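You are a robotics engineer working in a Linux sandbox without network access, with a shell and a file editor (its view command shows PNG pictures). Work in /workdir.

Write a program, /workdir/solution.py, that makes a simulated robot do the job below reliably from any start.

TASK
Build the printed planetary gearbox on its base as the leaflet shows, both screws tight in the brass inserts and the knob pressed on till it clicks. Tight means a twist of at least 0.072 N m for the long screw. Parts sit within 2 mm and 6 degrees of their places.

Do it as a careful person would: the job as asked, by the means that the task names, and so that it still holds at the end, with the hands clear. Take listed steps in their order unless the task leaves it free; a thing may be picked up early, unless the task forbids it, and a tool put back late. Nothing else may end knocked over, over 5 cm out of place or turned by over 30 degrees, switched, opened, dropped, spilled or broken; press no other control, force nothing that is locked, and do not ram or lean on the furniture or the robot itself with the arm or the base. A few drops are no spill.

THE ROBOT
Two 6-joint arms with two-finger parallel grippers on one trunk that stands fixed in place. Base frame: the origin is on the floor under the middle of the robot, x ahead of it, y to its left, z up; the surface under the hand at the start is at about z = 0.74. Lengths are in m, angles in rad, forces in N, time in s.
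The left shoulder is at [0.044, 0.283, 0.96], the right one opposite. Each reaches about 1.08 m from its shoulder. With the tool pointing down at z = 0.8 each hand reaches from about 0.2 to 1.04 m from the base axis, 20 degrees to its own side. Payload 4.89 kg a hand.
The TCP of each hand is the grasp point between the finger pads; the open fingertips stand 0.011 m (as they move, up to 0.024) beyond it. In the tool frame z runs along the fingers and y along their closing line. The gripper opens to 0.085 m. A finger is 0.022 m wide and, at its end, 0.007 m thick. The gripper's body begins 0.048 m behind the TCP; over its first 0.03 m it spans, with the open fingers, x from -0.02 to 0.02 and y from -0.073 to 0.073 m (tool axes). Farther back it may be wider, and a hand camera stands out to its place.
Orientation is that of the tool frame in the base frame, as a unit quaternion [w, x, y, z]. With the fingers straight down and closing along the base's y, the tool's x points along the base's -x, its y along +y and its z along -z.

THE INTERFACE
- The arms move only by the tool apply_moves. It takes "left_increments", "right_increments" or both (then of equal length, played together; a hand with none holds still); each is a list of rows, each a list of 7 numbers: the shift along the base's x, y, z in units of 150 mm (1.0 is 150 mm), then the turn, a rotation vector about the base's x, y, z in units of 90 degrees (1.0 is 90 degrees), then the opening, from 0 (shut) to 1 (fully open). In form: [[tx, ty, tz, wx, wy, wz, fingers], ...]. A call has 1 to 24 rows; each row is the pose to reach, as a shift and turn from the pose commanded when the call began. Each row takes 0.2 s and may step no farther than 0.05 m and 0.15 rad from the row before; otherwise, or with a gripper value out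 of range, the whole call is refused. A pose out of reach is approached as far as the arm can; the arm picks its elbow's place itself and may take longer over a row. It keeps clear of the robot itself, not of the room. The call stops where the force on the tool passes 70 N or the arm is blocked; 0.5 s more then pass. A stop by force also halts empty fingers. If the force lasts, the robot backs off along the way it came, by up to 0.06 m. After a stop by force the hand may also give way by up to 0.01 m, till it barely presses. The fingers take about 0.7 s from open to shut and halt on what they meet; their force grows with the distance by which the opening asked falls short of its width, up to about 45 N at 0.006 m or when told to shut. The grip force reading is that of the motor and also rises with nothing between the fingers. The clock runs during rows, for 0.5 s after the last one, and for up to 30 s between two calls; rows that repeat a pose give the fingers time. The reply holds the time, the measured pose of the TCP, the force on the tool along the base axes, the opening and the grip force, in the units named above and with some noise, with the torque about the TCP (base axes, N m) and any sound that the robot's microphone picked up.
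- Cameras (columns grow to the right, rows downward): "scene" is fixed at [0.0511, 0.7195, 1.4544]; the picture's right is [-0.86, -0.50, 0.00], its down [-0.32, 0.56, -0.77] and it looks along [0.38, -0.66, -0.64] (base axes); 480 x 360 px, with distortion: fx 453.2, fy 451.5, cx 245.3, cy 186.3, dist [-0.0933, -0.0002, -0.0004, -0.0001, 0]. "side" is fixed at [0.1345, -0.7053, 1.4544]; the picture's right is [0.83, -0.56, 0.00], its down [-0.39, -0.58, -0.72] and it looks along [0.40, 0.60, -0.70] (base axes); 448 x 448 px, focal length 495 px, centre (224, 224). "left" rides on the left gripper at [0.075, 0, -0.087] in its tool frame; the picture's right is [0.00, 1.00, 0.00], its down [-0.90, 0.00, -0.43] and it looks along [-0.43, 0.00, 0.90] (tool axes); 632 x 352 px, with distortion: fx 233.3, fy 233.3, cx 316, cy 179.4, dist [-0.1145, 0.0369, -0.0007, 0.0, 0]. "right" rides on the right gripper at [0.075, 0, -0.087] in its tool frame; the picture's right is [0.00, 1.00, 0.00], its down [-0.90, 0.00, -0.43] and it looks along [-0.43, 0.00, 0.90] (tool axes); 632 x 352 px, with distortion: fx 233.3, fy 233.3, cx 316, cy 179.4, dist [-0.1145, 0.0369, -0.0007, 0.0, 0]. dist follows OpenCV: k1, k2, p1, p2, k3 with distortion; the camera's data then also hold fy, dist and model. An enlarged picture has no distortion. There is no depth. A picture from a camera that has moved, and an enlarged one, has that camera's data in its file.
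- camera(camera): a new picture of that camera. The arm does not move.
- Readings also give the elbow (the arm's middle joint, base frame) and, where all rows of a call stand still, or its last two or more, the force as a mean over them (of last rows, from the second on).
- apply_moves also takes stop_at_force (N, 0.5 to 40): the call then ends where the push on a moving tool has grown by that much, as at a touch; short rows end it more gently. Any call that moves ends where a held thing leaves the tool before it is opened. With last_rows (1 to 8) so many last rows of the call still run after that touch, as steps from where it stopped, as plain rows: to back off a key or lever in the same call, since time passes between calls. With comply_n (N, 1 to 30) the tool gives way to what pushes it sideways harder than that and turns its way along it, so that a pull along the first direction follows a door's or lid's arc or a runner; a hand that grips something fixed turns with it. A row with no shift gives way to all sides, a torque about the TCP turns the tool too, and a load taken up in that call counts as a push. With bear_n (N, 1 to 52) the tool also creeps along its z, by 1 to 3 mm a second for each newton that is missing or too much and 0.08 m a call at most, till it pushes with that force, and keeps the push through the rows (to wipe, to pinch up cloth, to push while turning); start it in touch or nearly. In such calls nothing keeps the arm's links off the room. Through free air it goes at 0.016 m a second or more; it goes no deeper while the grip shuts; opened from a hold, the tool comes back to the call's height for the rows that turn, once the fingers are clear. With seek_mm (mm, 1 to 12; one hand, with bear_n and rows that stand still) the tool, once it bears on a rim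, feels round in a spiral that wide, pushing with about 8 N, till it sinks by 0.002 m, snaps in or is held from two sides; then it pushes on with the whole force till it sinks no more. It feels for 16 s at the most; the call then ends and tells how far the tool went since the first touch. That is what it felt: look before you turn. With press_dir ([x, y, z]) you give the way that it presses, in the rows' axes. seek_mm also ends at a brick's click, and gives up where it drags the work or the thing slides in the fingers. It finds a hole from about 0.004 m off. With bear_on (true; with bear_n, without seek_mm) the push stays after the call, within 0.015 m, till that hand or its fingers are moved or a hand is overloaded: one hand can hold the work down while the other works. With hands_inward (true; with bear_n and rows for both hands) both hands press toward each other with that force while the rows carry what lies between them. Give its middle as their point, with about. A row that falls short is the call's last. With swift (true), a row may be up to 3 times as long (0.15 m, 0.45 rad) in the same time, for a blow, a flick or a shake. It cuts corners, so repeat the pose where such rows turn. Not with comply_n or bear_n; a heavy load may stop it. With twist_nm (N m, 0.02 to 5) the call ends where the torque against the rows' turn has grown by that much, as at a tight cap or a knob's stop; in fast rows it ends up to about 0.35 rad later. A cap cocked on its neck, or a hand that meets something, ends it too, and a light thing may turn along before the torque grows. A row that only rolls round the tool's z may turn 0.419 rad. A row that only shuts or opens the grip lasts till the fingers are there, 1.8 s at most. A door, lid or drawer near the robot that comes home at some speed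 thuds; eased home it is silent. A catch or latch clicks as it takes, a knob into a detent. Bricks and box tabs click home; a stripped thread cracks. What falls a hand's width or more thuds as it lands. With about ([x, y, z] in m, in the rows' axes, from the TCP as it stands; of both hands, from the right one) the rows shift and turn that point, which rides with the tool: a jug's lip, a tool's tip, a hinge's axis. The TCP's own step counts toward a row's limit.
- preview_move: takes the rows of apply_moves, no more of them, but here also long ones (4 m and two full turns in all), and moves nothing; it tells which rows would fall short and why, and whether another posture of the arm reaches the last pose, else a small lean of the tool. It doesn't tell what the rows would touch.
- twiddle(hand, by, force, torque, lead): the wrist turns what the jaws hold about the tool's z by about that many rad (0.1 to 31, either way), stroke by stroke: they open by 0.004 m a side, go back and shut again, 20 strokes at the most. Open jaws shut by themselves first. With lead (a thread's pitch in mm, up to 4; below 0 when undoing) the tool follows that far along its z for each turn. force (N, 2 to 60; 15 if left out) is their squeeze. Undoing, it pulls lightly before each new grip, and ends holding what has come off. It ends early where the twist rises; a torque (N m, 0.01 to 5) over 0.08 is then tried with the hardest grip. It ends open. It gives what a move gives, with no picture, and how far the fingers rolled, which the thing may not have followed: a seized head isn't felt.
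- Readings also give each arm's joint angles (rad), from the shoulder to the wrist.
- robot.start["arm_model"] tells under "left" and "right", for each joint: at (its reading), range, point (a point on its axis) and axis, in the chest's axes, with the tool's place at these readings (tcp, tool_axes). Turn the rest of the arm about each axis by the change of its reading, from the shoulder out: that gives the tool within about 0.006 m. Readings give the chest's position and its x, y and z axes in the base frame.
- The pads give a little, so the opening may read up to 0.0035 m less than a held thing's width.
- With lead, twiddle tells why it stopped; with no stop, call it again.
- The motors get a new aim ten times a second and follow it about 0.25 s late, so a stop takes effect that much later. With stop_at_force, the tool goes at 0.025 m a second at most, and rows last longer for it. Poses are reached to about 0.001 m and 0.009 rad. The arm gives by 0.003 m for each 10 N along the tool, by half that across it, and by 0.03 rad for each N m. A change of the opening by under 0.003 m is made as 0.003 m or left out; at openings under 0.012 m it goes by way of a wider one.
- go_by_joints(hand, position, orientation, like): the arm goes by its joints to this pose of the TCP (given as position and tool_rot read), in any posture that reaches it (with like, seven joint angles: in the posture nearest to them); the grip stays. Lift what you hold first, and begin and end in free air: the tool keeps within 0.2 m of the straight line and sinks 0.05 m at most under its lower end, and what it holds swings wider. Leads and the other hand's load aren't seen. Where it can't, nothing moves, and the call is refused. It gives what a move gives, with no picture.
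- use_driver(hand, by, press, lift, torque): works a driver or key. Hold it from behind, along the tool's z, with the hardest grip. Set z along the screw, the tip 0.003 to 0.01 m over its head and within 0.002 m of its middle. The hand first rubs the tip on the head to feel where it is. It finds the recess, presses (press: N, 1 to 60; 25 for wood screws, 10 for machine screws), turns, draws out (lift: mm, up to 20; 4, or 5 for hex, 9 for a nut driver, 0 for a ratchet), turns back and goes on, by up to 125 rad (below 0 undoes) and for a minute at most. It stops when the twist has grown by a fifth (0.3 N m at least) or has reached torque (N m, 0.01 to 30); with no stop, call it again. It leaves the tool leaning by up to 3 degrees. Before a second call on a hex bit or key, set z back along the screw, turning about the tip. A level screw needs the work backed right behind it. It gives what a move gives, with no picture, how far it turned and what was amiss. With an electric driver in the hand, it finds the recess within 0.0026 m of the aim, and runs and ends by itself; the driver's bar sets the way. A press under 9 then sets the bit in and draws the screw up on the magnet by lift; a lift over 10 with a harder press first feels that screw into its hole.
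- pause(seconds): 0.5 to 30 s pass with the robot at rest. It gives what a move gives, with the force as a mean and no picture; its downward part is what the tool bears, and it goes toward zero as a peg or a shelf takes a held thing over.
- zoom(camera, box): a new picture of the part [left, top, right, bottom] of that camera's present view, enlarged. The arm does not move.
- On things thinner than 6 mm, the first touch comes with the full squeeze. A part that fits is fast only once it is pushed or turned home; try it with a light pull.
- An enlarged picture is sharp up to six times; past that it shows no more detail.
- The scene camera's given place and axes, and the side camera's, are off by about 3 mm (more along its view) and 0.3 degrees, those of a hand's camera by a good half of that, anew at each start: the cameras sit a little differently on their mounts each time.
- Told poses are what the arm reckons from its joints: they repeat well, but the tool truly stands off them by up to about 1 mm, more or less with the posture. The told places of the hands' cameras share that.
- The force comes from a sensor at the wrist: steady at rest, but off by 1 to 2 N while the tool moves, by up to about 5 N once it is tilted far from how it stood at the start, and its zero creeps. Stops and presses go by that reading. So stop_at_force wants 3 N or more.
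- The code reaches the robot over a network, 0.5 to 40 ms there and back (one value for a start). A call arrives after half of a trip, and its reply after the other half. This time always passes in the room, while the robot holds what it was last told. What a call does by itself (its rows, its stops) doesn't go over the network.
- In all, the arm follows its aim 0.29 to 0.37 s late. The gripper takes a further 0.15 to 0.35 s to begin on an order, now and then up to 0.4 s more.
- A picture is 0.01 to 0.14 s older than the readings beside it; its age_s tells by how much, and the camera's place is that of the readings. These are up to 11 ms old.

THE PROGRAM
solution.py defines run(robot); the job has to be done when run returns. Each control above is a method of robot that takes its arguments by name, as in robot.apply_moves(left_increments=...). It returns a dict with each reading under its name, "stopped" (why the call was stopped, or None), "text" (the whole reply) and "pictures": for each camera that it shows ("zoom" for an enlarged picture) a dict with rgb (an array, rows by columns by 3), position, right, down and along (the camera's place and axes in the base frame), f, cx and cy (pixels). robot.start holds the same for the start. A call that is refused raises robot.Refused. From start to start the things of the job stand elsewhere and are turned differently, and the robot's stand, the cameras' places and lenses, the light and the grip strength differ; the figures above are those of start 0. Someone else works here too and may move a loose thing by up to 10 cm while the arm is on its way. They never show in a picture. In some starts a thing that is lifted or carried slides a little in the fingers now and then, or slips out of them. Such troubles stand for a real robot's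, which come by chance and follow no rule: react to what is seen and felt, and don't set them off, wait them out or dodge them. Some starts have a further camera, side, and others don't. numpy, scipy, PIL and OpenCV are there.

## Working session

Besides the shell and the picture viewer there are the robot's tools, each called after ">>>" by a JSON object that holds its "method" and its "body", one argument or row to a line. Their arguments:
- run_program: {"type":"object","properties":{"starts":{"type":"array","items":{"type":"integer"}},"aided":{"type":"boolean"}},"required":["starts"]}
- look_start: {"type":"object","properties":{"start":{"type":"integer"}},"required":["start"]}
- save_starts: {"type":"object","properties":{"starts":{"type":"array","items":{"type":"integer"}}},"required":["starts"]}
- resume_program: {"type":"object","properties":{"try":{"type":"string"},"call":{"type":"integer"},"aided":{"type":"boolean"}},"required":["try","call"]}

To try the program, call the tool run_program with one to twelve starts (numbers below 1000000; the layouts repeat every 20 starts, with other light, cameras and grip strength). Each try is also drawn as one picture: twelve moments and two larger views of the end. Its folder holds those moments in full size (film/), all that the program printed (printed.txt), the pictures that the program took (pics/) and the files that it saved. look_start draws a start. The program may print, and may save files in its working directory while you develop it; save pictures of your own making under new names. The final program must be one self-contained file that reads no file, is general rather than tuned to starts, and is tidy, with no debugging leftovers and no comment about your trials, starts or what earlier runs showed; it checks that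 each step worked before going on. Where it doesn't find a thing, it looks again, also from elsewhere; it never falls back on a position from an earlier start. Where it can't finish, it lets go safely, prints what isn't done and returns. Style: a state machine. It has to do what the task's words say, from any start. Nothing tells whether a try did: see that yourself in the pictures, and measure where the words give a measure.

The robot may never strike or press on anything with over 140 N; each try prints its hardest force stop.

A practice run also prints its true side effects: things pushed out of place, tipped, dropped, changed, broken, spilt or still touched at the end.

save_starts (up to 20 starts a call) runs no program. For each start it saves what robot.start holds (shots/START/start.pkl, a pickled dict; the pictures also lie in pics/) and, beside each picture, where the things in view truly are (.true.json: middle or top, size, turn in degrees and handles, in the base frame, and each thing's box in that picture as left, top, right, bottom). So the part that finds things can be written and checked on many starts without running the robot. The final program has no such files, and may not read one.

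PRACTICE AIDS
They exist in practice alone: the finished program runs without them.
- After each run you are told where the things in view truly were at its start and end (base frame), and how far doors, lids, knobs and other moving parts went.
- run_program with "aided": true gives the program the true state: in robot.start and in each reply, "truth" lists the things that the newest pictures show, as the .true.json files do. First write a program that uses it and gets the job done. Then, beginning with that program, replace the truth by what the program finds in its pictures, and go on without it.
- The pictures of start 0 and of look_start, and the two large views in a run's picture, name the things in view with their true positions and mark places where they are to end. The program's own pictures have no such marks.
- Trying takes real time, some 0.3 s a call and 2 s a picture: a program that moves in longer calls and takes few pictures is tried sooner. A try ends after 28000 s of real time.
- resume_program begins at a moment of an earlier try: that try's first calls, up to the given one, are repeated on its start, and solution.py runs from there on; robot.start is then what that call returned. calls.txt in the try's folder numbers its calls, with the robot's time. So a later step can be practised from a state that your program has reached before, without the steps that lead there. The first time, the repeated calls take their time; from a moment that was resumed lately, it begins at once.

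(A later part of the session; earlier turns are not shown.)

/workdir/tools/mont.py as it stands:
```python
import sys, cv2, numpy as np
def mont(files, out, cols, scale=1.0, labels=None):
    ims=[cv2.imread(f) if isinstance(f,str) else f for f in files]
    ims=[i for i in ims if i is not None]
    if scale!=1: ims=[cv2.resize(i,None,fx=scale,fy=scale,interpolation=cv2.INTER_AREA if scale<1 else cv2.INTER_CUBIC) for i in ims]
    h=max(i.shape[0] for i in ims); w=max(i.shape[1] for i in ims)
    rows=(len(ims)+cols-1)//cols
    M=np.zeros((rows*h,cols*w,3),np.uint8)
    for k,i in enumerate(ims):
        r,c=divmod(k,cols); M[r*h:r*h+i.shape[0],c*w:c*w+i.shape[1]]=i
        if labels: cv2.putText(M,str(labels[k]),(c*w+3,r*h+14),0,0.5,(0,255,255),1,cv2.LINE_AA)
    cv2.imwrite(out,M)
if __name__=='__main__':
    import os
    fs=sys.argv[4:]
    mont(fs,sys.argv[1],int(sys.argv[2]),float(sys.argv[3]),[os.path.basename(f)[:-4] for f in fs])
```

View /workdir/v/m0.png

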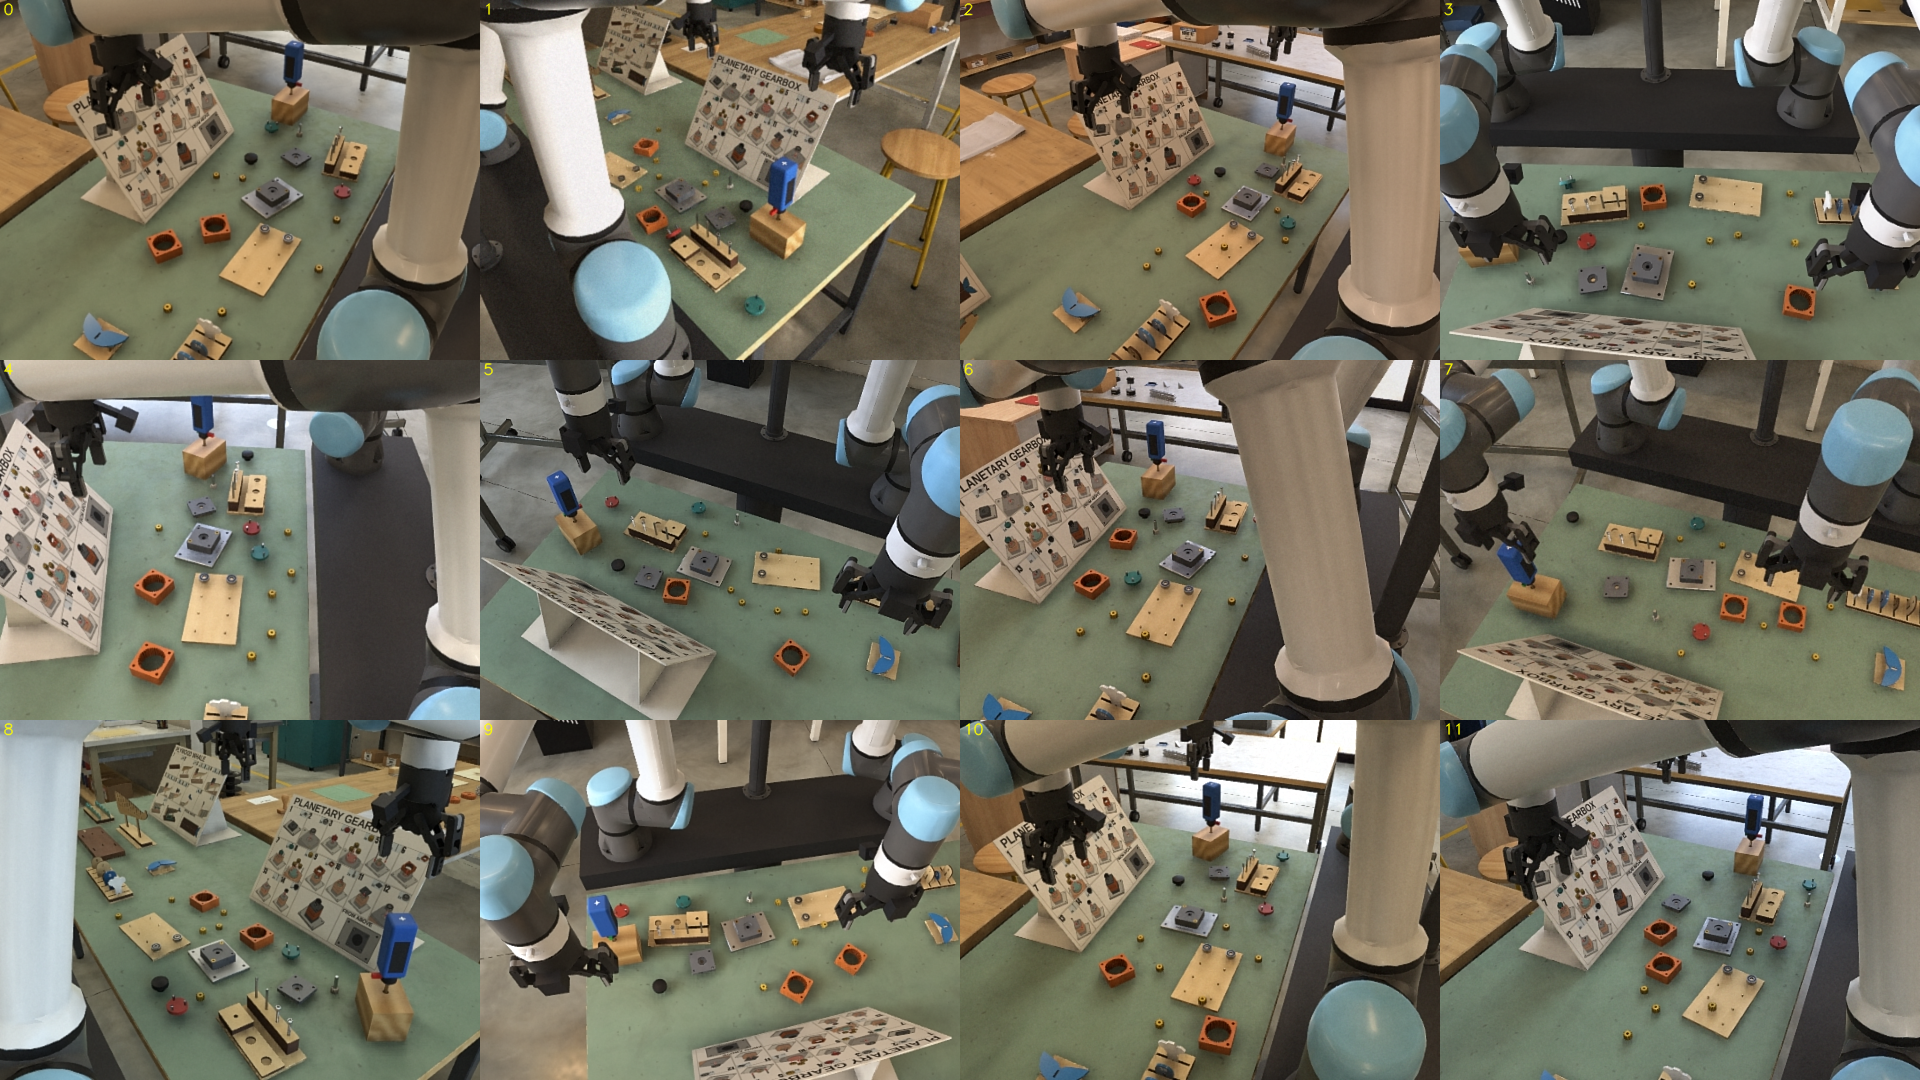

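```bash
cd /workdir; cat > solution.py <<'E'
import numpy as np, cv2, os, json
from scipy.spatial.transform import Rotation as Rot

def quat2R(q):
    return Rot.from_quat([q[1],q[2],q[3],q[0]]).as_matrix()
DOWN=np.diag([-1.,1,-1])
def Rz(a): return Rot.from_rotvec([0,0,a]).as_matrix()
def Ry(a): return Rot.from_rotvec([0,a,0]).as_matrix()

class Arm:
    def __init__(s,robot,name):
        s.r=robot; s.n=name
        s.p=np.array(robot.start[name+'_position']); s.R=quat2R(robot.start[name+'_tool_rot']); s.g=1.0
    def move(s,p,R=None,g=None,**k):
        p=np.array(p,float); R=s.R if R is None else R; g=s.g if g is None else g
        d=p-s.p; w=Rot.from_matrix(R@s.R.T).as_rotvec()
        n=max(1,int(np.ceil(max(np.linalg.norm(d)/0.045,np.linalg.norm(w)/0.14))))
        rows=[list(d*i/n/0.15)+list(w*i/n/(np.pi/2))+[g] for i in range(1,n+1)]
        r=s.r.apply_moves(**{s.n+'_increments':rows},**k)
        s.p=p; s.R=R; s.g=g
        return r
def save(n,pic):
    cv2.imwrite(n+'.png',pic['rgb'][:,:,::-1])
def run(robot):
    print(os.getcwd(), os.listdir('.'), os.path.exists('/workdir/tools'))
    L=Arm(robot,'left'); Rr=Arm(robot,'right')
    r=L.move([0.5,0.0,0.98],Ry(-0.6)@DOWN)
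    print(r['text']); print(r.keys(), r['pictures'].keys())
    r=robot.camera(camera='left'); print(r['text'])
    z=robot.zoom(camera='left',box=[150,0,480,352]); print(z['text']); print({k:(v if k!='rgb' else v.shape) for k,v in z['pictures']['zoom'].items()})
    for x in (160,260,360):
        for y in (0,90,180):
            z=robot.zoom(camera='left',box=[x,y,x+120,y+110])
    print(z['text']); print({k:(v if k!='rgb' else v.shape) for k,v in z['pictures']['zoom'].items()})
E
```

```text
(no output)
```

>>> {"method": "run_program", "body": {
  "starts": [0],
  "aided": true
}}

```text
start 0: the program ran to its end; ended at 2 s after 12 calls; force stops 0; side effects: none; picture: runs/002_start0/film.png
truly, at the start (base frame, m): gearbox base middle [0.396, -0.002, 0.755], turned -109.0 degrees; planet gear middle [0.419, 0.369, 0.746], turned -156.0 degrees; planet gear middle [0.328, 0.325, 0.746], turned -124.0 degrees; planet gear middle [0.216, 0.142, 0.746], turned -154.0 degrees; planet gear middle [0.554, -0.005, 0.746], turned -128.0 degrees; planet gear middle [0.492, -0.028, 0.746], turned -65.0 degrees; planet gear middle [0.237, -0.007, 0.746], turned 8.0 degrees; ball bearing middle [0.302, 0.107, 0.756], turned -90.0 degrees; ball bearing middle [0.358, 0.107, 0.756], turned -90.0 degrees; output carrier middle [0.256, -0.088, 0.757], turned 56.0 degrees; middle carrier middle [0.532, -0.257, 0.756], turned -15.0 degrees; sun gear middle [0.454, -0.277, 0.761], turned -143.0 degrees; dowel pin middle [0.321, -0.17, 0.785], turned -81.0 degrees; dowel pin middle [0.326, -0.204, 0.785], turned -81.0 degrees; ring gear middle [0.454, 0.155, 0.752], turned 43.0 degrees; ring gear middle [0.516, 0.252, 0.752], turned -31.0 degrees
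truly, at the end (base frame, m): gearbox base middle [0.396, -0.002, 0.755], turned -109.0 degrees; planet gear middle [0.419, 0.369, 0.746], turned -156.0 degrees; planet gear middle [0.328, 0.325, 0.746], turned -124.0 degrees; planet gear middle [0.216, 0.142, 0.746], turned -154.0 degrees; planet gear middle [0.554, -0.005, 0.746], turned -128.0 degrees; planet gear middle [0.492, -0.028, 0.746], turned -65.0 degrees; planet gear middle [0.237, -0.007, 0.746], turned 8.0 degrees; ball bearing middle [0.302, 0.107, 0.756], turned -90.0 degrees; ball bearing middle [0.358, 0.107, 0.756], turned -90.0 degrees; output carrier middle [0.256, -0.088, 0.757], turned 56.0 degrees; middle carrier middle [0.532, -0.257, 0.756], turned -15.0 degrees; sun gear middle [0.454, -0.277, 0.761], turned -143.0 degrees; dowel pin middle [0.321, -0.17, 0.785], turned -81.0 degrees; dowel pin middle [0.326, -0.204, 0.785], turned -81.0 degrees; ring gear middle [0.454, 0.155, 0.752], turned 43.0 degrees; ring gear middle [0.516, 0.252, 0.752], turned -31.0 degrees
/workdir/runs/002_start0 ['.link', 'solution.py', 'printed.txt', 'pics'] True
t: 2.0
left_position: [0.4998, 0.0004, 0.9798]
left_tool_rot: [0.296, -0.001, 0.955, 0.001]
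left_force: [0.0, 1.1, 1.4]
left_torque: [-0.11, 0.08, -0.08]
left_width: 0.0852
left_finger_force: 0.1
left_joint angles: [0.684, 0.243, 0.0, 1.988, 2.716, 1.937, 0.593]
left_elbow: [0.1339, 0.35, 1.3731]
right_position: [0.7044, -0.3315, 1.0264]
right_tool_rot: [0.0, 0.0, 1.0, 0.0]
right_force: [0.2, -0.6, 0.2]
right_torque: [0.06, 0.04, -0.02]
right_width: 0.0852
right_finger_force: 0.2
right_joint angles: [-0.07, 0.372, 0.0, 1.424, 1.796, 1.571, -0.07]
right_elbow: [0.215, -0.4239, 1.356]
left joints allow a turn about the tool's z of: [3.665, -2.443]
chest position: [0.0, -0.0, 0.9601]
chest axes: [[1.0, -0.0001, 0.0], [0.0001, 1.0, 0.0001], [0.0, -0.0001, 1.0]]
dict_keys(['stopped', 'text', 't', 'left_position', 'left_tool_rot', 'left_force', 'left_torque', 'left_width', 'left_finger_force', 'left_joint angles', 'left_elbow', 'right_position', 'right_tool_rot', 'right_force', 'right_torque', 'right_width', 'right_finger_force', 'right_joint angles', 'right_elbow', "left joints allow a turn about the tool's z of", 'chest position', 'chest axes', 'truth', 'pictures']) dict_keys([])
taken
0.91 times; it has an f, cx and cy of its own
{'position': array([3.8870e-01, 1.0000e-04, 1.0094e+00]), 'right': array([-2.3e-03,  1.0e+00,  6.0e-04]), 'down': array([5.013e-01, 6.000e-04, 8.653e-01]), 'along': array([ 0.8652,  0.0023, -0.5013]), 'f': 212.7, 'cx': 316.9, 'cy': 178.5, 'age_s': 0.025, 'rgb': (351, 632, 3)}
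2.96 times; it has an f, cx and cy of its own
{'position': array([ 0.3885, -0.    ,  1.0096]), 'right': array([-2.2e-03,  1.0e+00,  6.0e-04]), 'down': array([5.010e-01, 6.000e-04, 8.654e-01]), 'along': array([ 0.8654,  0.0022, -0.501 ]), 'f': 691.1, 'cx': -10.8, 'cy': -1.9, 'age_s': 0.044, 'rgb': (351, 632, 3)}
```

```bash
cd /workdir; ls -la runs/002_start0 runs/002_start0/pics runs/002_start0/film; cat runs/002_start0/calls.txt; cat runs/002_start0/.link | head
```

```text
runs/002_start0:
total 936
drwxr-xr-x 4 agent agent   4096 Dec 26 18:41 .
drwxr-xr-x 3 agent agent   4096 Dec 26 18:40 ..
-rw-r--r-- 1 agent agent    168 Jan  1  1970 calls.txt
drwxr-xr-x 2 agent agent   4096 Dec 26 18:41 film
-rw-r--r-- 1 agent agent 928658 Jan  1  1970 film.png
drwxr-xr-x 2 agent agent   4096 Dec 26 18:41 pics
-rw-r--r-- 1 agent agent   1915 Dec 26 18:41 printed.txt
-rw-r--r-- 1 agent agent   1644 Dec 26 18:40 solution.py

runs/002_start0/film:
total 3008
drwxr-xr-x 2 agent agent   4096 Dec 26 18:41 .
drwxr-xr-x 4 agent agent   4096 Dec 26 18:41 ..
-rw-r--r-- 1 agent agent 250018 Jan  1  1970 00_0s.png
-rw-r--r-- 1 agent agent 250018 Jan  1  1970 01_0s.png
-rw-r--r-- 1 agent agent 250018 Jan  1  1970 02_0s.png
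-rw-r--r-- 1 agent agent 250018 Jan  1  1970 03_0s.png
-rw-r--r-- 1 agent agent 250018 Jan  1  1970 04_0s.png
-rw-r--r-- 1 agent agent 250018 Jan  1  1970 05_0s.png
-rw-r--r-- 1 agent agent 257573 Jan  1  1970 06_2s.png
-rw-r--r-- 1 agent agent 257573 Jan  1  1970 07_2s.png
-rw-r--r-- 1 agent agent 257573 Jan  1  1970 08_2s.png
-rw-r--r-- 1 agent agent 257573 Jan  1  1970 09_2s.png
-rw-r--r-- 1 agent agent 257573 Jan  1  1970 10_2s.png
-rw-r--r-- 1 agent agent 257573 Jan  1  1970 11_2s.png

runs/002_start0/pics:
total 4976
drwxr-xr-x 2 agent agent   4096 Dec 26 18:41 .
drwxr-xr-x 4 agent agent   4096 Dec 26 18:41 ..
-rw-r--r-- 1 agent agent    271 Jan  1  1970 000_left.json
-rw-r--r-- 1 agent agent 355304 Jan  1  1970 000_left.png
-rw-r--r-- 1 agent agent    274 Jan  1  1970 000_right.json
-rw-r--r-- 1 agent agent 338019 Jan  1  1970 000_right.png
-rw-r--r-- 1 agent agent    278 Jan  1  1970 000_scene.json
-rw-r--r-- 1 agent agent 236454 Jan  1  1970 000_scene.png
-rw-r--r-- 1 agent agent    198 Jan  1  1970 000_side.json
-rw-r--r-- 1 agent agent 272589 Jan  1  1970 000_side.png
-rw-r--r-- 1 agent agent    269 Jan  1  1970 002_left.json
-rw-r--r-- 1 agent agent 359030 Jan  1  1970 002_left.png
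-rw-r--r-- 1 agent agent    195 Jan  1  1970 003_zoom.json
-rw-r--r-- 1 agent agent 364678 Jan  1  1970 003_zoom.png
-rw-r--r-- 1 agent agent    195 Jan  1  1970 004_zoom.json
-rw-r--r-- 1 agent agent 312938 Jan  1  1970 004_zoom.png
-rw-r--r-- 1 agent agent    193 Jan  1  1970 005_zoom.json
-rw-r--r-- 1 agent agent 338291 Jan  1  1970 005_zoom.png
-rw-r--r-- 1 agent agent    190 Jan  1  1970 006_zoom.json
-rw-r--r-- 1 agent agent 356992 Jan  1  1970 006_zoom.png
-rw-r--r-- 1 agent agent    191 Jan  1  1970 007_zoom.json
-rw-r--r-- 1 agent agent 313378 Jan  1  1970 007_zoom.png
-rw-r--r-- 1 agent agent    194 Jan  1  1970 008_zoom.json
-rw-r--r-- 1 agent agent 360227 Jan  1  1970 008_zoom.png
-rw-r--r-- 1 agent agent    193 Jan  1  1970 009_zoom.json
-rw-r--r-- 1 agent agent 366463 Jan  1  1970 009_zoom.png
-rw-r--r-- 1 agent agent    192 Jan  1  1970 010_zoom.json
-rw-r--r-- 1 agent agent 314931 Jan  1  1970 010_zoom.png
-rw-r--r-- 1 agent agent    194 Jan  1  1970 011_zoom.json
-rw-r--r-- 1 agent agent 351734 Jan  1  1970 011_zoom.png
-rw-r--r-- 1 agent agent    190 Jan  1  1970 012_zoom.json
-rw-r--r-- 1 agent agent 360050 Jan  1  1970 012_zoom.png
1 2.0 s apply_moves
2 2.0 s camera
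3 2.1 s zoom
4 2.1 s zoom
5 2.1 s zoom
6 2.2 s zoom
7 2.2 s zoom
8 2.2 s zoom
9 2.3 s zoom
10 2.3 s zoom
11 2.4 s zoom
12 2.4 s zoomcat: runs/002_start0/.link: No such file or directory
```

View /workdir/runs/002_start0/pics/003_zoom.png

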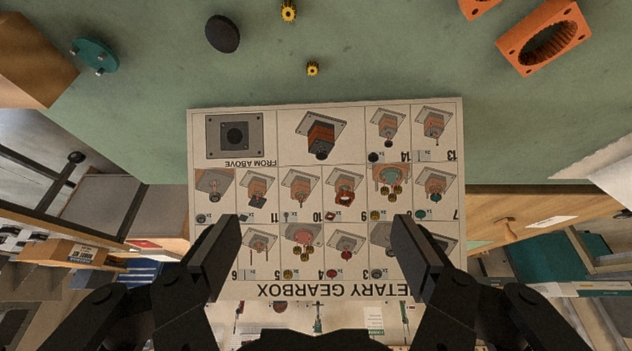

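```bash
cd /workdir; P=runs/002_start0/pics; python3 tools/mont.py v/m.png 3 1 $P/004_zoom.png $P/007_zoom.png $P/010_zoom.png $P/005_zoom.png $P/008_zoom.png $P/011_zoom.png $P/006_zoom.png $P/009_zoom.png $P/012_zoom.png
```

```text
(no output)
```

View /workdir/v/m.png

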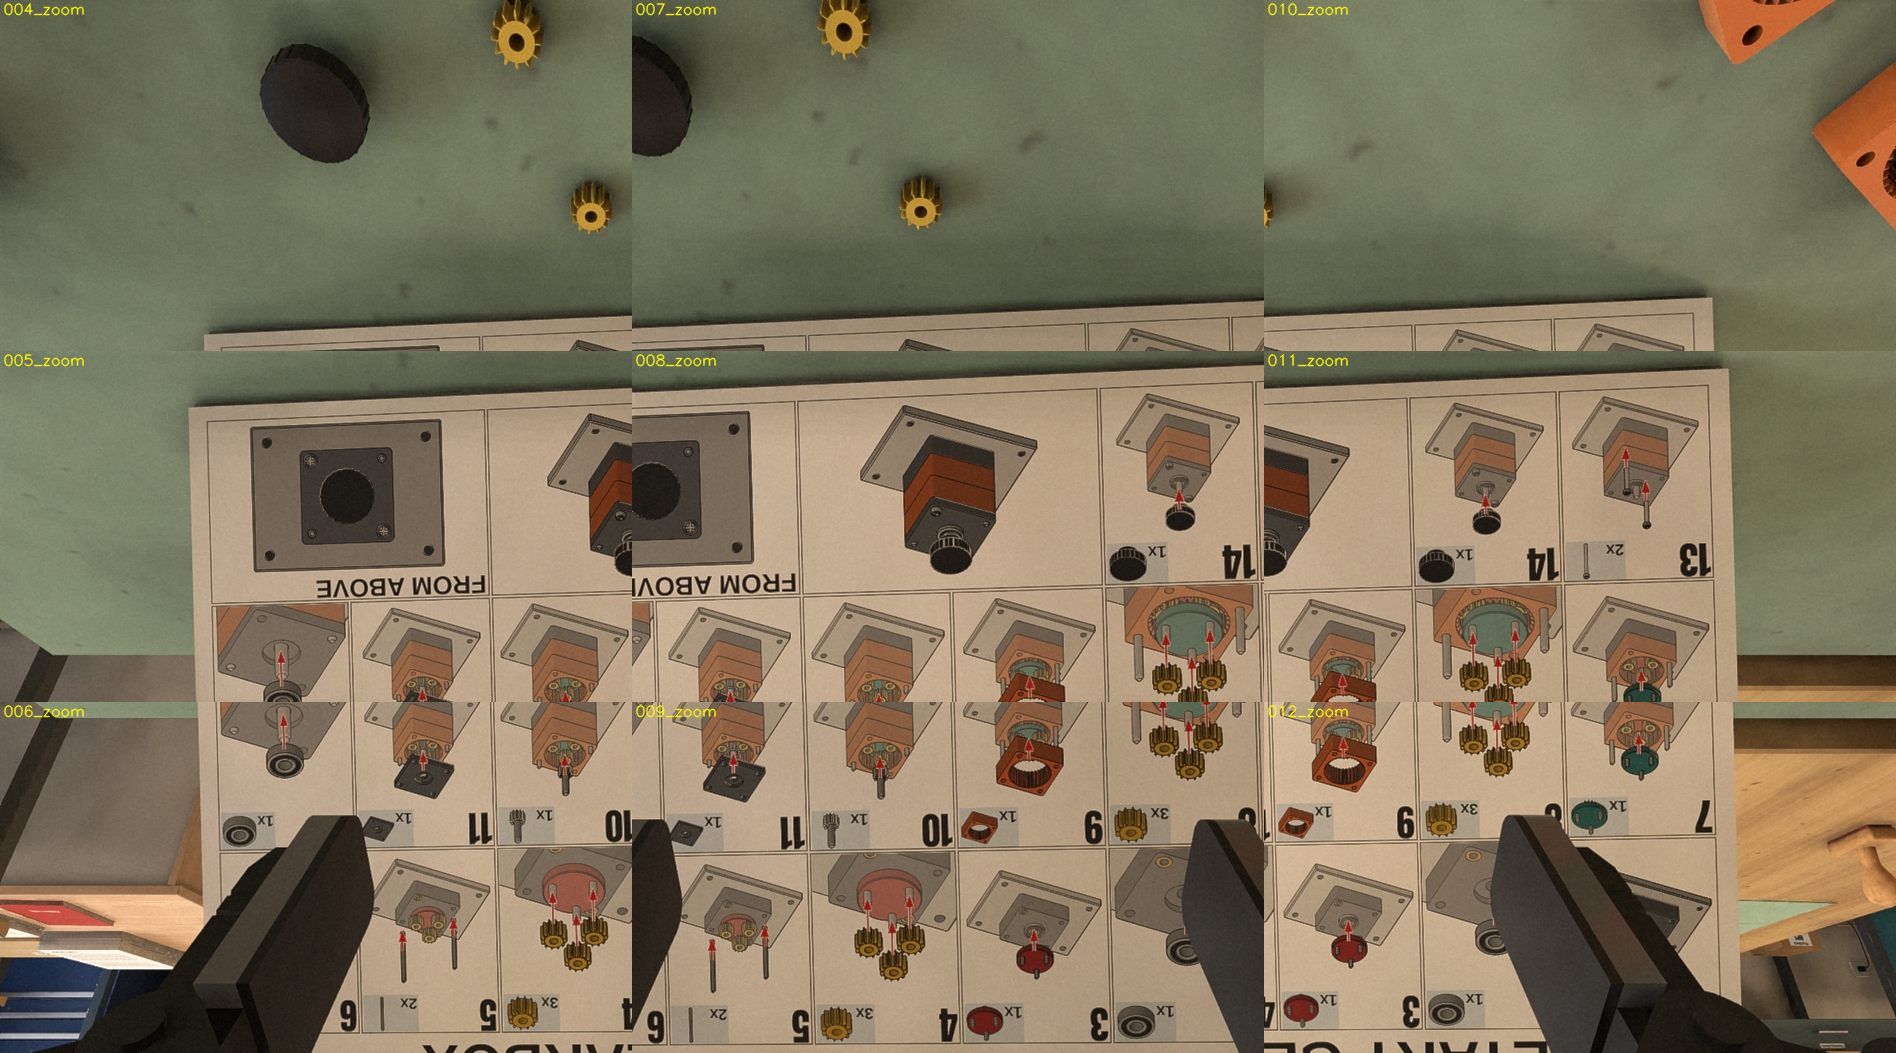

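```bash
cd /workdir; mkdir -p dev; cat > dev/lib0.py <<'E'
import numpy as np, cv2, os, json, pickle
from scipy.spatial.transform import Rotation as Rot
np.set_printoptions(precision=4,suppress=True,linewidth=200)
def quat2R(q):
    return Rot.from_quat([q[1],q[2],q[3],q[0]]).as_matrix()
DOWN=np.diag([-1.,1,-1])
def Rz(a): return Rot.from_rotvec([0,0,a]).as_matrix()
def Ry(a): return Rot.from_rotvec([0,a,0]).as_matrix()
def Rx(a): return Rot.from_rotvec([a,0,0]).as_matrix()
CAM=np.array([0.075,0,-0.087]); ALONG=np.array([-0.43,0,0.903])
class Arm:
    def __init__(s,robot,name):
        s.r=robot; s.n=name
        s.p=np.array(robot.start[name+'_position']); s.R=quat2R(robot.start[name+'_tool_rot']); s.g=1.0
        s.last=None
    def move(s,p,R=None,g=None,**k):
        p=np.array(p,float); R=s.R if R is None else R; g=s.g if g is None else g
        d=p-s.p; w=Rot.from_matrix(R@s.R.T).as_rotvec()
        n=max(1,int(np.ceil(max(np.linalg.norm(d)/0.045,np.linalg.norm(w)/0.14))))
        if n>24:
            s.move(s.p+d/2,Rot.from_rotvec(w/2).as_matrix()@s.R,g); return s.move(p,R,g)
        rows=[list(d*i/n/0.15)+list(w*i/n/(np.pi/2))+[g] for i in range(1,n+1)]
        r=s.r.apply_moves(**{s.n+'_increments':rows},**k)
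        s.p=p; s.R=R; s.g=g
        if r['stopped']: print('STOPPED',r['stopped'])
        e=np.array(r[s.n+'_position'])-p
        if np.linalg.norm(e)>0.003: print('short',p,e)
        s.last=r
        return r
    def aim(s,P,dist,R):
        return s.move(np.array(P)-R@(CAM+ALONG*dist),R)
    def zoom_at(s,P,zoom=6):
        c=s.p+s.R@CAM; v=s.R.T@(np.array(P)-c)
        al=ALONG/np.linalg.norm(ALONG); rt=np.array([0,1.,0]); dn=np.cross(al,rt)
        u=316+233.3*(v@rt)/(v@al); w=179.4+233.3*(v@dn)/(v@al)
        W=632/zoom/2; H=352/zoom/2
        u=np.clip(u,W,632-W); w=np.clip(w,H,352-H)
        return s.r.zoom(camera=s.n,box=[u-W,w-H,u+W,w+H])
E
cat > solution.py <<'E'
import sys; sys.path.insert(0,'/workdir/dev')
from lib0 import *
def run(robot):
    L=Arm(robot,'left'); R=Arm(robot,'right')
    r=L.move([0.52,0.0,1.06],Ry(-0.3)@DOWN)
    r=robot.camera(camera='left')
    L.move([0.5,0.45,1.06],DOWN)
    T={}
    def note(z):
        for t in z.get('truth',[]) if isinstance(z.get('truth'),list) else z['truth']['things']:
            T[(t['name'],tuple(t['centre']))]=t
    R.move([0.45,-0.3,1.05],DOWN)
    for y in (-0.4,-0.25,-0.1,0.05,0.2):
        R.aim([0.4,y,0.74],0.4,Ry(0.44)@DOWN)
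        z=robot.zoom(camera='right',box=[160,0,470,352]); note(z)
        z=R.zoom_at([0.4,y,0.74],3); note(z)
    for k in sorted(T): print(T[k])
    print(z['truth'])
E
```

```text
(no output)
```

>>> {"method": "run_program", "body": {
  "starts": [0],
  "aided": true
}}

```text
start 0: the program ran to its end; ended at 15 s after 19 calls; force stops 0; side effects: none; picture: runs/003_start0/film.png
truly, at the start (base frame, m): gearbox base middle [0.396, -0.002, 0.755], turned -109.0 degrees; planet gear middle [0.419, 0.369, 0.746], turned -156.0 degrees; planet gear middle [0.328, 0.325, 0.746], turned -124.0 degrees; planet gear middle [0.216, 0.142, 0.746], turned -154.0 degrees; planet gear middle [0.554, -0.005, 0.746], turned -128.0 degrees; planet gear middle [0.492, -0.028, 0.746], turned -65.0 degrees; planet gear middle [0.237, -0.007, 0.746], turned 8.0 degrees; ball bearing middle [0.302, 0.107, 0.756], turned -90.0 degrees; ball bearing middle [0.358, 0.107, 0.756], turned -90.0 degrees; output carrier middle [0.256, -0.088, 0.757], turned 56.0 degrees; middle carrier middle [0.532, -0.257, 0.756], turned -15.0 degrees; sun gear middle [0.454, -0.277, 0.761], turned -143.0 degrees; dowel pin middle [0.321, -0.17, 0.785], turned -81.0 degrees; dowel pin middle [0.326, -0.204, 0.785], turned -81.0 degrees; ring gear middle [0.454, 0.155, 0.752], turned 43.0 degrees; ring gear middle [0.516, 0.252, 0.752], turned -31.0 degrees
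truly, at the end (base frame, m): gearbox base middle [0.396, -0.002, 0.755], turned -109.0 degrees; planet gear middle [0.419, 0.369, 0.746], turned -156.0 degrees; planet gear middle [0.328, 0.325, 0.746], turned -124.0 degrees; planet gear middle [0.216, 0.142, 0.746], turned -154.0 degrees; planet gear middle [0.554, -0.005, 0.746], turned -128.0 degrees; planet gear middle [0.492, -0.028, 0.746], turned -65.0 degrees; planet gear middle [0.237, -0.007, 0.746], turned 8.0 degrees; ball bearing middle [0.302, 0.107, 0.756], turned -90.0 degrees; ball bearing middle [0.358, 0.107, 0.756], turned -90.0 degrees; output carrier middle [0.256, -0.088, 0.757], turned 56.0 degrees; middle carrier middle [0.532, -0.257, 0.756], turned -15.0 degrees; sun gear middle [0.454, -0.277, 0.761], turned -143.0 degrees; dowel pin middle [0.321, -0.17, 0.785], turned -81.0 degrees; dowel pin middle [0.326, -0.204, 0.785], turned -81.0 degrees; ring gear middle [0.454, 0.155, 0.752], turned 43.0 degrees; ring gear middle [0.516, 0.252, 0.752], turned -31.0 degrees
.058, 0.024], 'yaw': -31.0, 'tilt': 0, 'foot_top_z': [0.74, 0.764]}
{'name': 'sun gear', 'centre': [0.454, -0.277, 0.761], 'size': [0.017, 0.017, 0.042], 'yaw': -143.0, 'tilt': 0, 'foot_top_z': [0.74, 0.782]}
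[{'name': 'gearbox base', 'centre': [0.396, -0.002, 0.755], 'size': [0.12, 0.09, 0.03], 'yaw': -109.0, 'tilt': 0, 'foot_top_z': [0.74, 0.77]}, {'name': 'planet gear', 'centre': [0.419, 0.369, 0.746], 'size': [0.017, 0.017, 0.012], 'yaw': -156.0, 'tilt': 0, 'foot_top_z': [0.74, 0.752]}, {'name': 'planet gear', 'centre': [0.328, 0.325, 0.746], 'size': [0.017, 0.017, 0.012], 'yaw': -124.0, 'tilt': 0, 'foot_top_z': [0.74, 0.752]}, {'name': 'planet gear', 'centre': [0.216, 0.142, 0.746], 'size': [0.017, 0.017, 0.012], 'yaw': -154.0, 'tilt': 0, 'foot_top_z': [0.74, 0.752]}, {'name': 'planet gear', 'centre': [0.554, -0.005, 0.746], 'size': [0.017, 0.017, 0.012], 'yaw': -128.0, 'tilt': 0, 'foot_top_z': [0.74, 0.752]}, {'name': 'planet gear', 'centre': [0.492, -0.028, 0.746], 'size': [0.017, 0.017, 0.012], 'yaw': -65.0, 'tilt': 0, 'foot_top_z': [0.74, 0.752]}, {'name': 'planet gear', 'centre': [0.237, -0.007, 0.746], 'size': [0.017, 0.017, 0.012], 'yaw': 8.0, 'tilt': 0, 'foot_top_z': [0.74, 0.752]}, {'name': 'ball bearing', 'centre': [0.302, 0.107, 0.756], 'size': [0.022, 0.022, 0.007], 'yaw': -90.0, 'tilt': 0, 'foot_top_z': [0.753, 0.76]}, {'name': 'ball bearing', 'centre': [0.358, 0.107, 0.756], 'size': [0.022, 0.022, 0.007], 'yaw': -90.0, 'tilt': 0, 'foot_top_z': [0.753, 0.76]}, {'name': 'output carrier', 'centre': [0.256, -0.088, 0.757], 'size': [0.04, 0.04, 0.035], 'yaw': 56.0, 'tilt': 0, 'foot_top_z': [0.74, 0.775]}, {'name': 'middle carrier', 'centre': [0.532, -0.257, 0.756], 'size': [0.04, 0.04, 0.032], 'yaw': -15.0, 'tilt': 0, 'foot_top_z': [0.74, 0.772]}, {'name': 'sun gear', 'centre': [0.454, -0.277, 0.761], 'size': [0.017, 0.017, 0.042], 'yaw': -143.0, 'tilt': 0, 'foot_top_z': [0.74, 0.782]}, {'name': 'dowel pin', 'centre': [0.321, -0.17, 0.785], 'size': [0.005, 0.005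, 0.078], 'yaw': -81.0, 'tilt': 0, 'foot_top_z': [0.746, 0.824]}, {'name': 'dowel pin', 'centre': [0.326, -0.204, 0.785], 'size': [0.005, 0.005, 0.078], 'yaw': -81.0, 'tilt': 0, 'foot_top_z': [0.746, 0.824]}, {'name': 'ring gear', 'centre': [0.454, 0.155, 0.752], 'size': [0.058, 0.058, 0.024], 'yaw': 43.0, 'tilt': 0, 'foot_top_z': [0.74, 0.764]}, {'name': 'ring gear', 'centre': [0.516, 0.252, 0.752], 'size': [0.058, 0.058, 0.024], 'yaw': -31.0, 'tilt': 0, 'foot_top_z': [0.74, 0.764]}]
```

```bash
cd /workdir; P=runs/003_start0/pics; grep "^{" runs/003_start0/printed.txt | cut -c1-200; ls $P/*.png; python3 tools/mont.py v/m.png 3 1 $P/002_left.png $P/0*_zoom.png
```

```text
{'name': 'ball bearing', 'centre': [0.302, 0.107, 0.756], 'size': [0.022, 0.022, 0.007], 'yaw': -90.0, 'tilt': 0, 'foot_top_z': [0.753, 0.76]}
{'name': 'ball bearing', 'centre': [0.358, 0.107, 0.756], 'size': [0.022, 0.022, 0.007], 'yaw': -90.0, 'tilt': 0, 'foot_top_z': [0.753, 0.76]}
{'name': 'dowel pin', 'centre': [0.321, -0.17, 0.785], 'size': [0.005, 0.005, 0.078], 'yaw': -81.0, 'tilt': 0, 'foot_top_z': [0.746, 0.824]}
{'name': 'dowel pin', 'centre': [0.326, -0.204, 0.785], 'size': [0.005, 0.005, 0.078], 'yaw': -81.0, 'tilt': 0, 'foot_top_z': [0.746, 0.824]}
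{'name': 'gearbox base', 'centre': [0.396, -0.002, 0.755], 'size': [0.12, 0.09, 0.03], 'yaw': -109.0, 'tilt': 0, 'foot_top_z': [0.74, 0.77]}
{'name': 'middle carrier', 'centre': [0.532, -0.257, 0.756], 'size': [0.04, 0.04, 0.032], 'yaw': -15.0, 'tilt': 0, 'foot_top_z': [0.74, 0.772]}
{'name': 'output carrier', 'centre': [0.256, -0.088, 0.757], 'size': [0.04, 0.04, 0.035], 'yaw': 56.0, 'tilt': 0, 'foot_top_z': [0.74, 0.775]}
{'name': 'planet gear', 'centre': [0.216, 0.142, 0.746], 'size': [0.017, 0.017, 0.012], 'yaw': -154.0, 'tilt': 0, 'foot_top_z': [0.74, 0.752]}
{'name': 'planet gear', 'centre': [0.237, -0.007, 0.746], 'size': [0.017, 0.017, 0.012], 'yaw': 8.0, 'tilt': 0, 'foot_top_z': [0.74, 0.752]}
{'name': 'planet gear', 'centre': [0.328, 0.325, 0.746], 'size': [0.017, 0.017, 0.012], 'yaw': -124.0, 'tilt': 0, 'foot_top_z': [0.74, 0.752]}
{'name': 'planet gear', 'centre': [0.419, 0.369, 0.746], 'size': [0.017, 0.017, 0.012], 'yaw': -156.0, 'tilt': 0, 'foot_top_z': [0.74, 0.752]}
{'name': 'planet gear', 'centre': [0.492, -0.028, 0.746], 'size': [0.017, 0.017, 0.012], 'yaw': -65.0, 'tilt': 0, 'foot_top_z': [0.74, 0.752]}
{'name': 'planet gear', 'centre': [0.554, -0.005, 0.746], 'size': [0.017, 0.017, 0.012], 'yaw': -128.0, 'tilt': 0, 'foot_top_z': [0.74, 0.752]}
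{'name': 'ring gear', 'centre': [0.454, 0.155, 0.752], 'size': [0.058, 0.058, 0.024], 'yaw': 43.0, 'tilt': 0, 'foot_top_z': [0.74, 0.764]}
{'name': 'ring gear', 'centre': [0.516, 0.252, 0.752], 'size': [0.058, 0.058, 0.024], 'yaw': -31.0, 'tilt': 0, 'foot_top_z': [0.74, 0.764]}
{'name': 'sun gear', 'centre': [0.454, -0.277, 0.761], 'size': [0.017, 0.017, 0.042], 'yaw': -143.0, 'tilt': 0, 'foot_top_z': [0.74, 0.782]}
runs/003_start0/pics/000_left.png
runs/003_start0/pics/000_right.png
runs/003_start0/pics/000_scene.png
runs/003_start0/pics/000_side.png
runs/003_start0/pics/002_left.png
runs/003_start0/pics/007_zoom.png
runs/003_start0/pics/008_zoom.png
runs/003_start0/pics/010_zoom.png
runs/003_start0/pics/011_zoom.png
runs/003_start0/pics/013_zoom.png
runs/003_start0/pics/014_zoom.png
runs/003_start0/pics/017_zoom.png
runs/003_start0/pics/018_zoom.png
runs/003_start0/pics/020_zoom.png
runs/003_start0/pics/021_zoom.png
```

View /workdir/v/m.png

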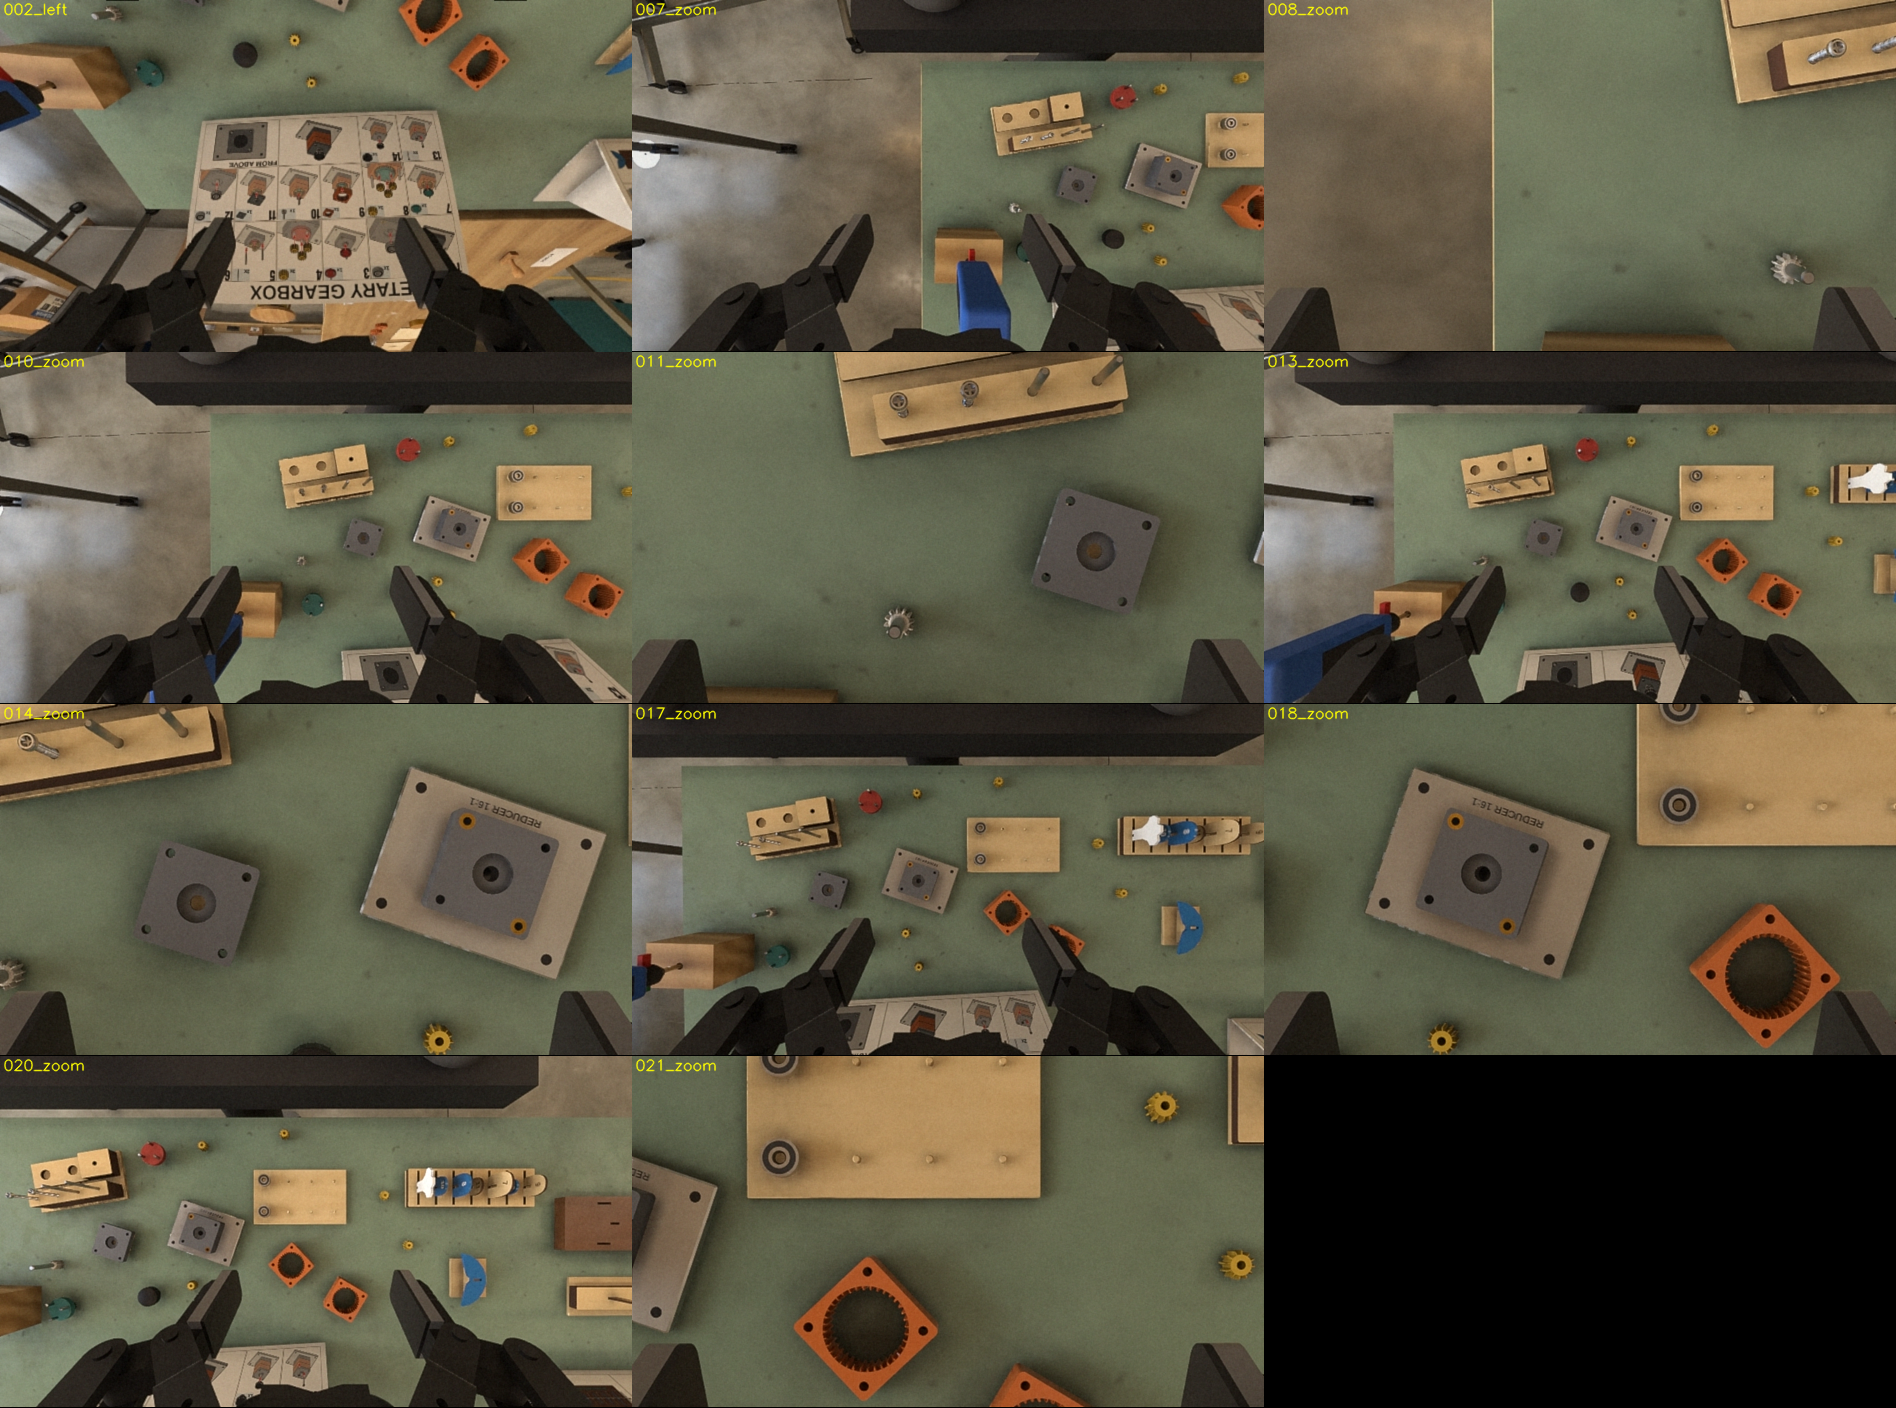

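```bash
cd /workdir; python3 - <<'E'
import json,glob,collections
S=collections.defaultdict(set)
for f in glob.glob('shots/*/pics/*.true.json'):
    d=json.load(open(f))
    for t in d['things']:
        S[t['name']].add((tuple(t['size']),tuple(t['foot_top_z']),t['tilt'],tuple(k for k in t if k not in('name','centre','size','yaw','tilt','foot_top_z','box'))))
for k,v in S.items(): print(k,v)
for i in range(20):
    T={}
    for f in glob.glob(f'shots/{i}/pics/*.true.json'):
        for t in json.load(open(f))['things']:
            if t['name'] not in ('planet gear','ring gear','ball bearing','gearbox base','output carrier','middle carrier','sun gear','dowel pin'): T[(t['name'],tuple(t['centre']))]=t
    print(i,[(k,t['yaw']) for k,t in T.items()])
E
cat > solution.py <<'E'
import sys; sys.path.insert(0,'/workdir/dev')
from lib0 import *
def run(robot):
    L=Arm(robot,'left'); R=Arm(robot,'right')
    L.move([0.45,0.5,1.08],DOWN)
    R.move([0.45,-0.3,1.05],DOWN)
    Pts=[('base',[0.396,-0.002,0.77],3),('oc',[0.256,-0.088,0.76],6),('mc',[0.532,-0.257,0.76],6),('sun',[0.454,-0.277,0.76],6),('pl',[0.492,-0.028,0.75],6),('ring',[0.454,0.155,0.76],4),('brg',[0.358,0.107,0.76],6),('cover',[0.415,-0.17,0.755],4),('knob',[0.505,-0.105,0.755],6)]
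    for n,P,zm in Pts:
        R.aim(P,0.26,Ry(0.44)@DOWN)
        R.zoom_at(P,6)
        R.aim(P,0.26,Ry(-0.6)@DOWN) if P[0]>0.3 else R.aim(P,0.26,Rz(1.57)@Ry(-0.6)@DOWN)
        R.zoom_at(P,6)
        R.move(R.p+[0,0,0.1])
E
```

```text
gearbox base {((0.12, 0.09, 0.03), (0.74, 0.77), 0, ())}
planet gear {((0.017, 0.017, 0.012), (0.74, 0.752), 0, ()), ((0.017, 0.017, 0.012), (0.739, 0.76), 32, ()), ((0.017, 0.017, 0.012), (0.739, 0.759), 30, ()), ((0.017, 0.017, 0.012), (0.746, 0.758), 0, ())}
ball bearing {((0.022, 0.022, 0.007), (0.753, 0.76), 0, ())}
output carrier {((0.04, 0.04, 0.035), (0.725, 0.783), 45, ()), ((0.04, 0.04, 0.035), (0.74, 0.775), 0, ())}
middle carrier {((0.04, 0.04, 0.032), (0.74, 0.772), 0, ()), ((0.04, 0.04, 0.032), (0.727, 0.785), 49, ())}
sun gear {((0.017, 0.017, 0.042), (0.74, 0.782), 0, ())}
dowel pin {((0.005, 0.005, 0.078), (0.746, 0.824), 0, ())}
ring gear {((0.058, 0.058, 0.024), (0.74, 0.764), 0, ())}
gearbox cover {((0.058, 0.058, 0.008), (0.75, 0.758), 0, ())}
long screw {((0.009, 0.009, 0.065), (0.746, 0.811), 0, ())}
0 []
1 []
2 []
3 []
4 []
5 []
6 []
7 []
8 []
9 [(('gearbox cover', (0.453, -0.262, 0.754)), -89.0), (('long screw', (0.375, -0.319, 0.778)), -97.0)]
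10 []
11 []
12 []
13 []
14 []
15 []
16 []
17 []
18 []
19 []
```

```bash
cd /workdir; python3 - <<'E'
import json,glob,collections
for i in range(20):
    T={}
    for f in glob.glob(f'shots/{i}/pics/*.true.json'):
        for t in json.load(open(f))['things']:
            if t['tilt']!=0: T[(t['name'],tuple(t['centre']))]=t
    print(i,[(k,t['yaw'],t['tilt']) for k,t in T.items()])
E
cat > solution.py <<'E'
import sys; sys.path.insert(0,'/workdir/dev')
from lib0 import *
def run(robot):
    L=Arm(robot,'left'); R=Arm(robot,'right')
    L.move([0.45,0.5,1.08],DOWN)
    R.move([0.45,-0.3,1.05],DOWN)
    Pts=[('base',[0.396,-0.002,0.77],3),('oc',[0.256,-0.088,0.76],6),('mc',[0.532,-0.257,0.76],6),('sun',[0.454,-0.277,0.76],6),('pl',[0.492,-0.028,0.75],6),('ring',[0.454,0.155,0.76],4),('brg',[0.358,0.107,0.76],6),('cover',[0.415,-0.17,0.755],4),('knob',[0.505,-0.105,0.755],6)]
    for n,P,zm in Pts:
        R.aim(P,0.26,Ry(0.44)@DOWN)
        R.zoom_at(P,6)
        R.aim(P,0.33,Ry(-0.6)@DOWN) if P[0]>0.3 else R.aim(P,0.33,Rz(-1.57)@Ry(-0.6)@DOWN)
        R.zoom_at(P,6)
        R.move(R.p+[0,0,0.1])
E
```

```text
0 []
1 [(('output carrier', (0.286, -0.184, 0.754)), 108.0, 45)]
2 []
3 [(('middle carrier', (0.305, -0.191, 0.756)), -81.0, 49)]
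4 []
5 [(('planet gear', (0.335, 0.163, 0.749)), 27.0, 32)]
6 []
7 []
8 []
9 [(('planet gear', (0.404, 0.07, 0.749)), 84.0, 30)]
10 []
11 []
12 []
13 []
14 []
15 []
16 []
17 []
18 []
19 []
```

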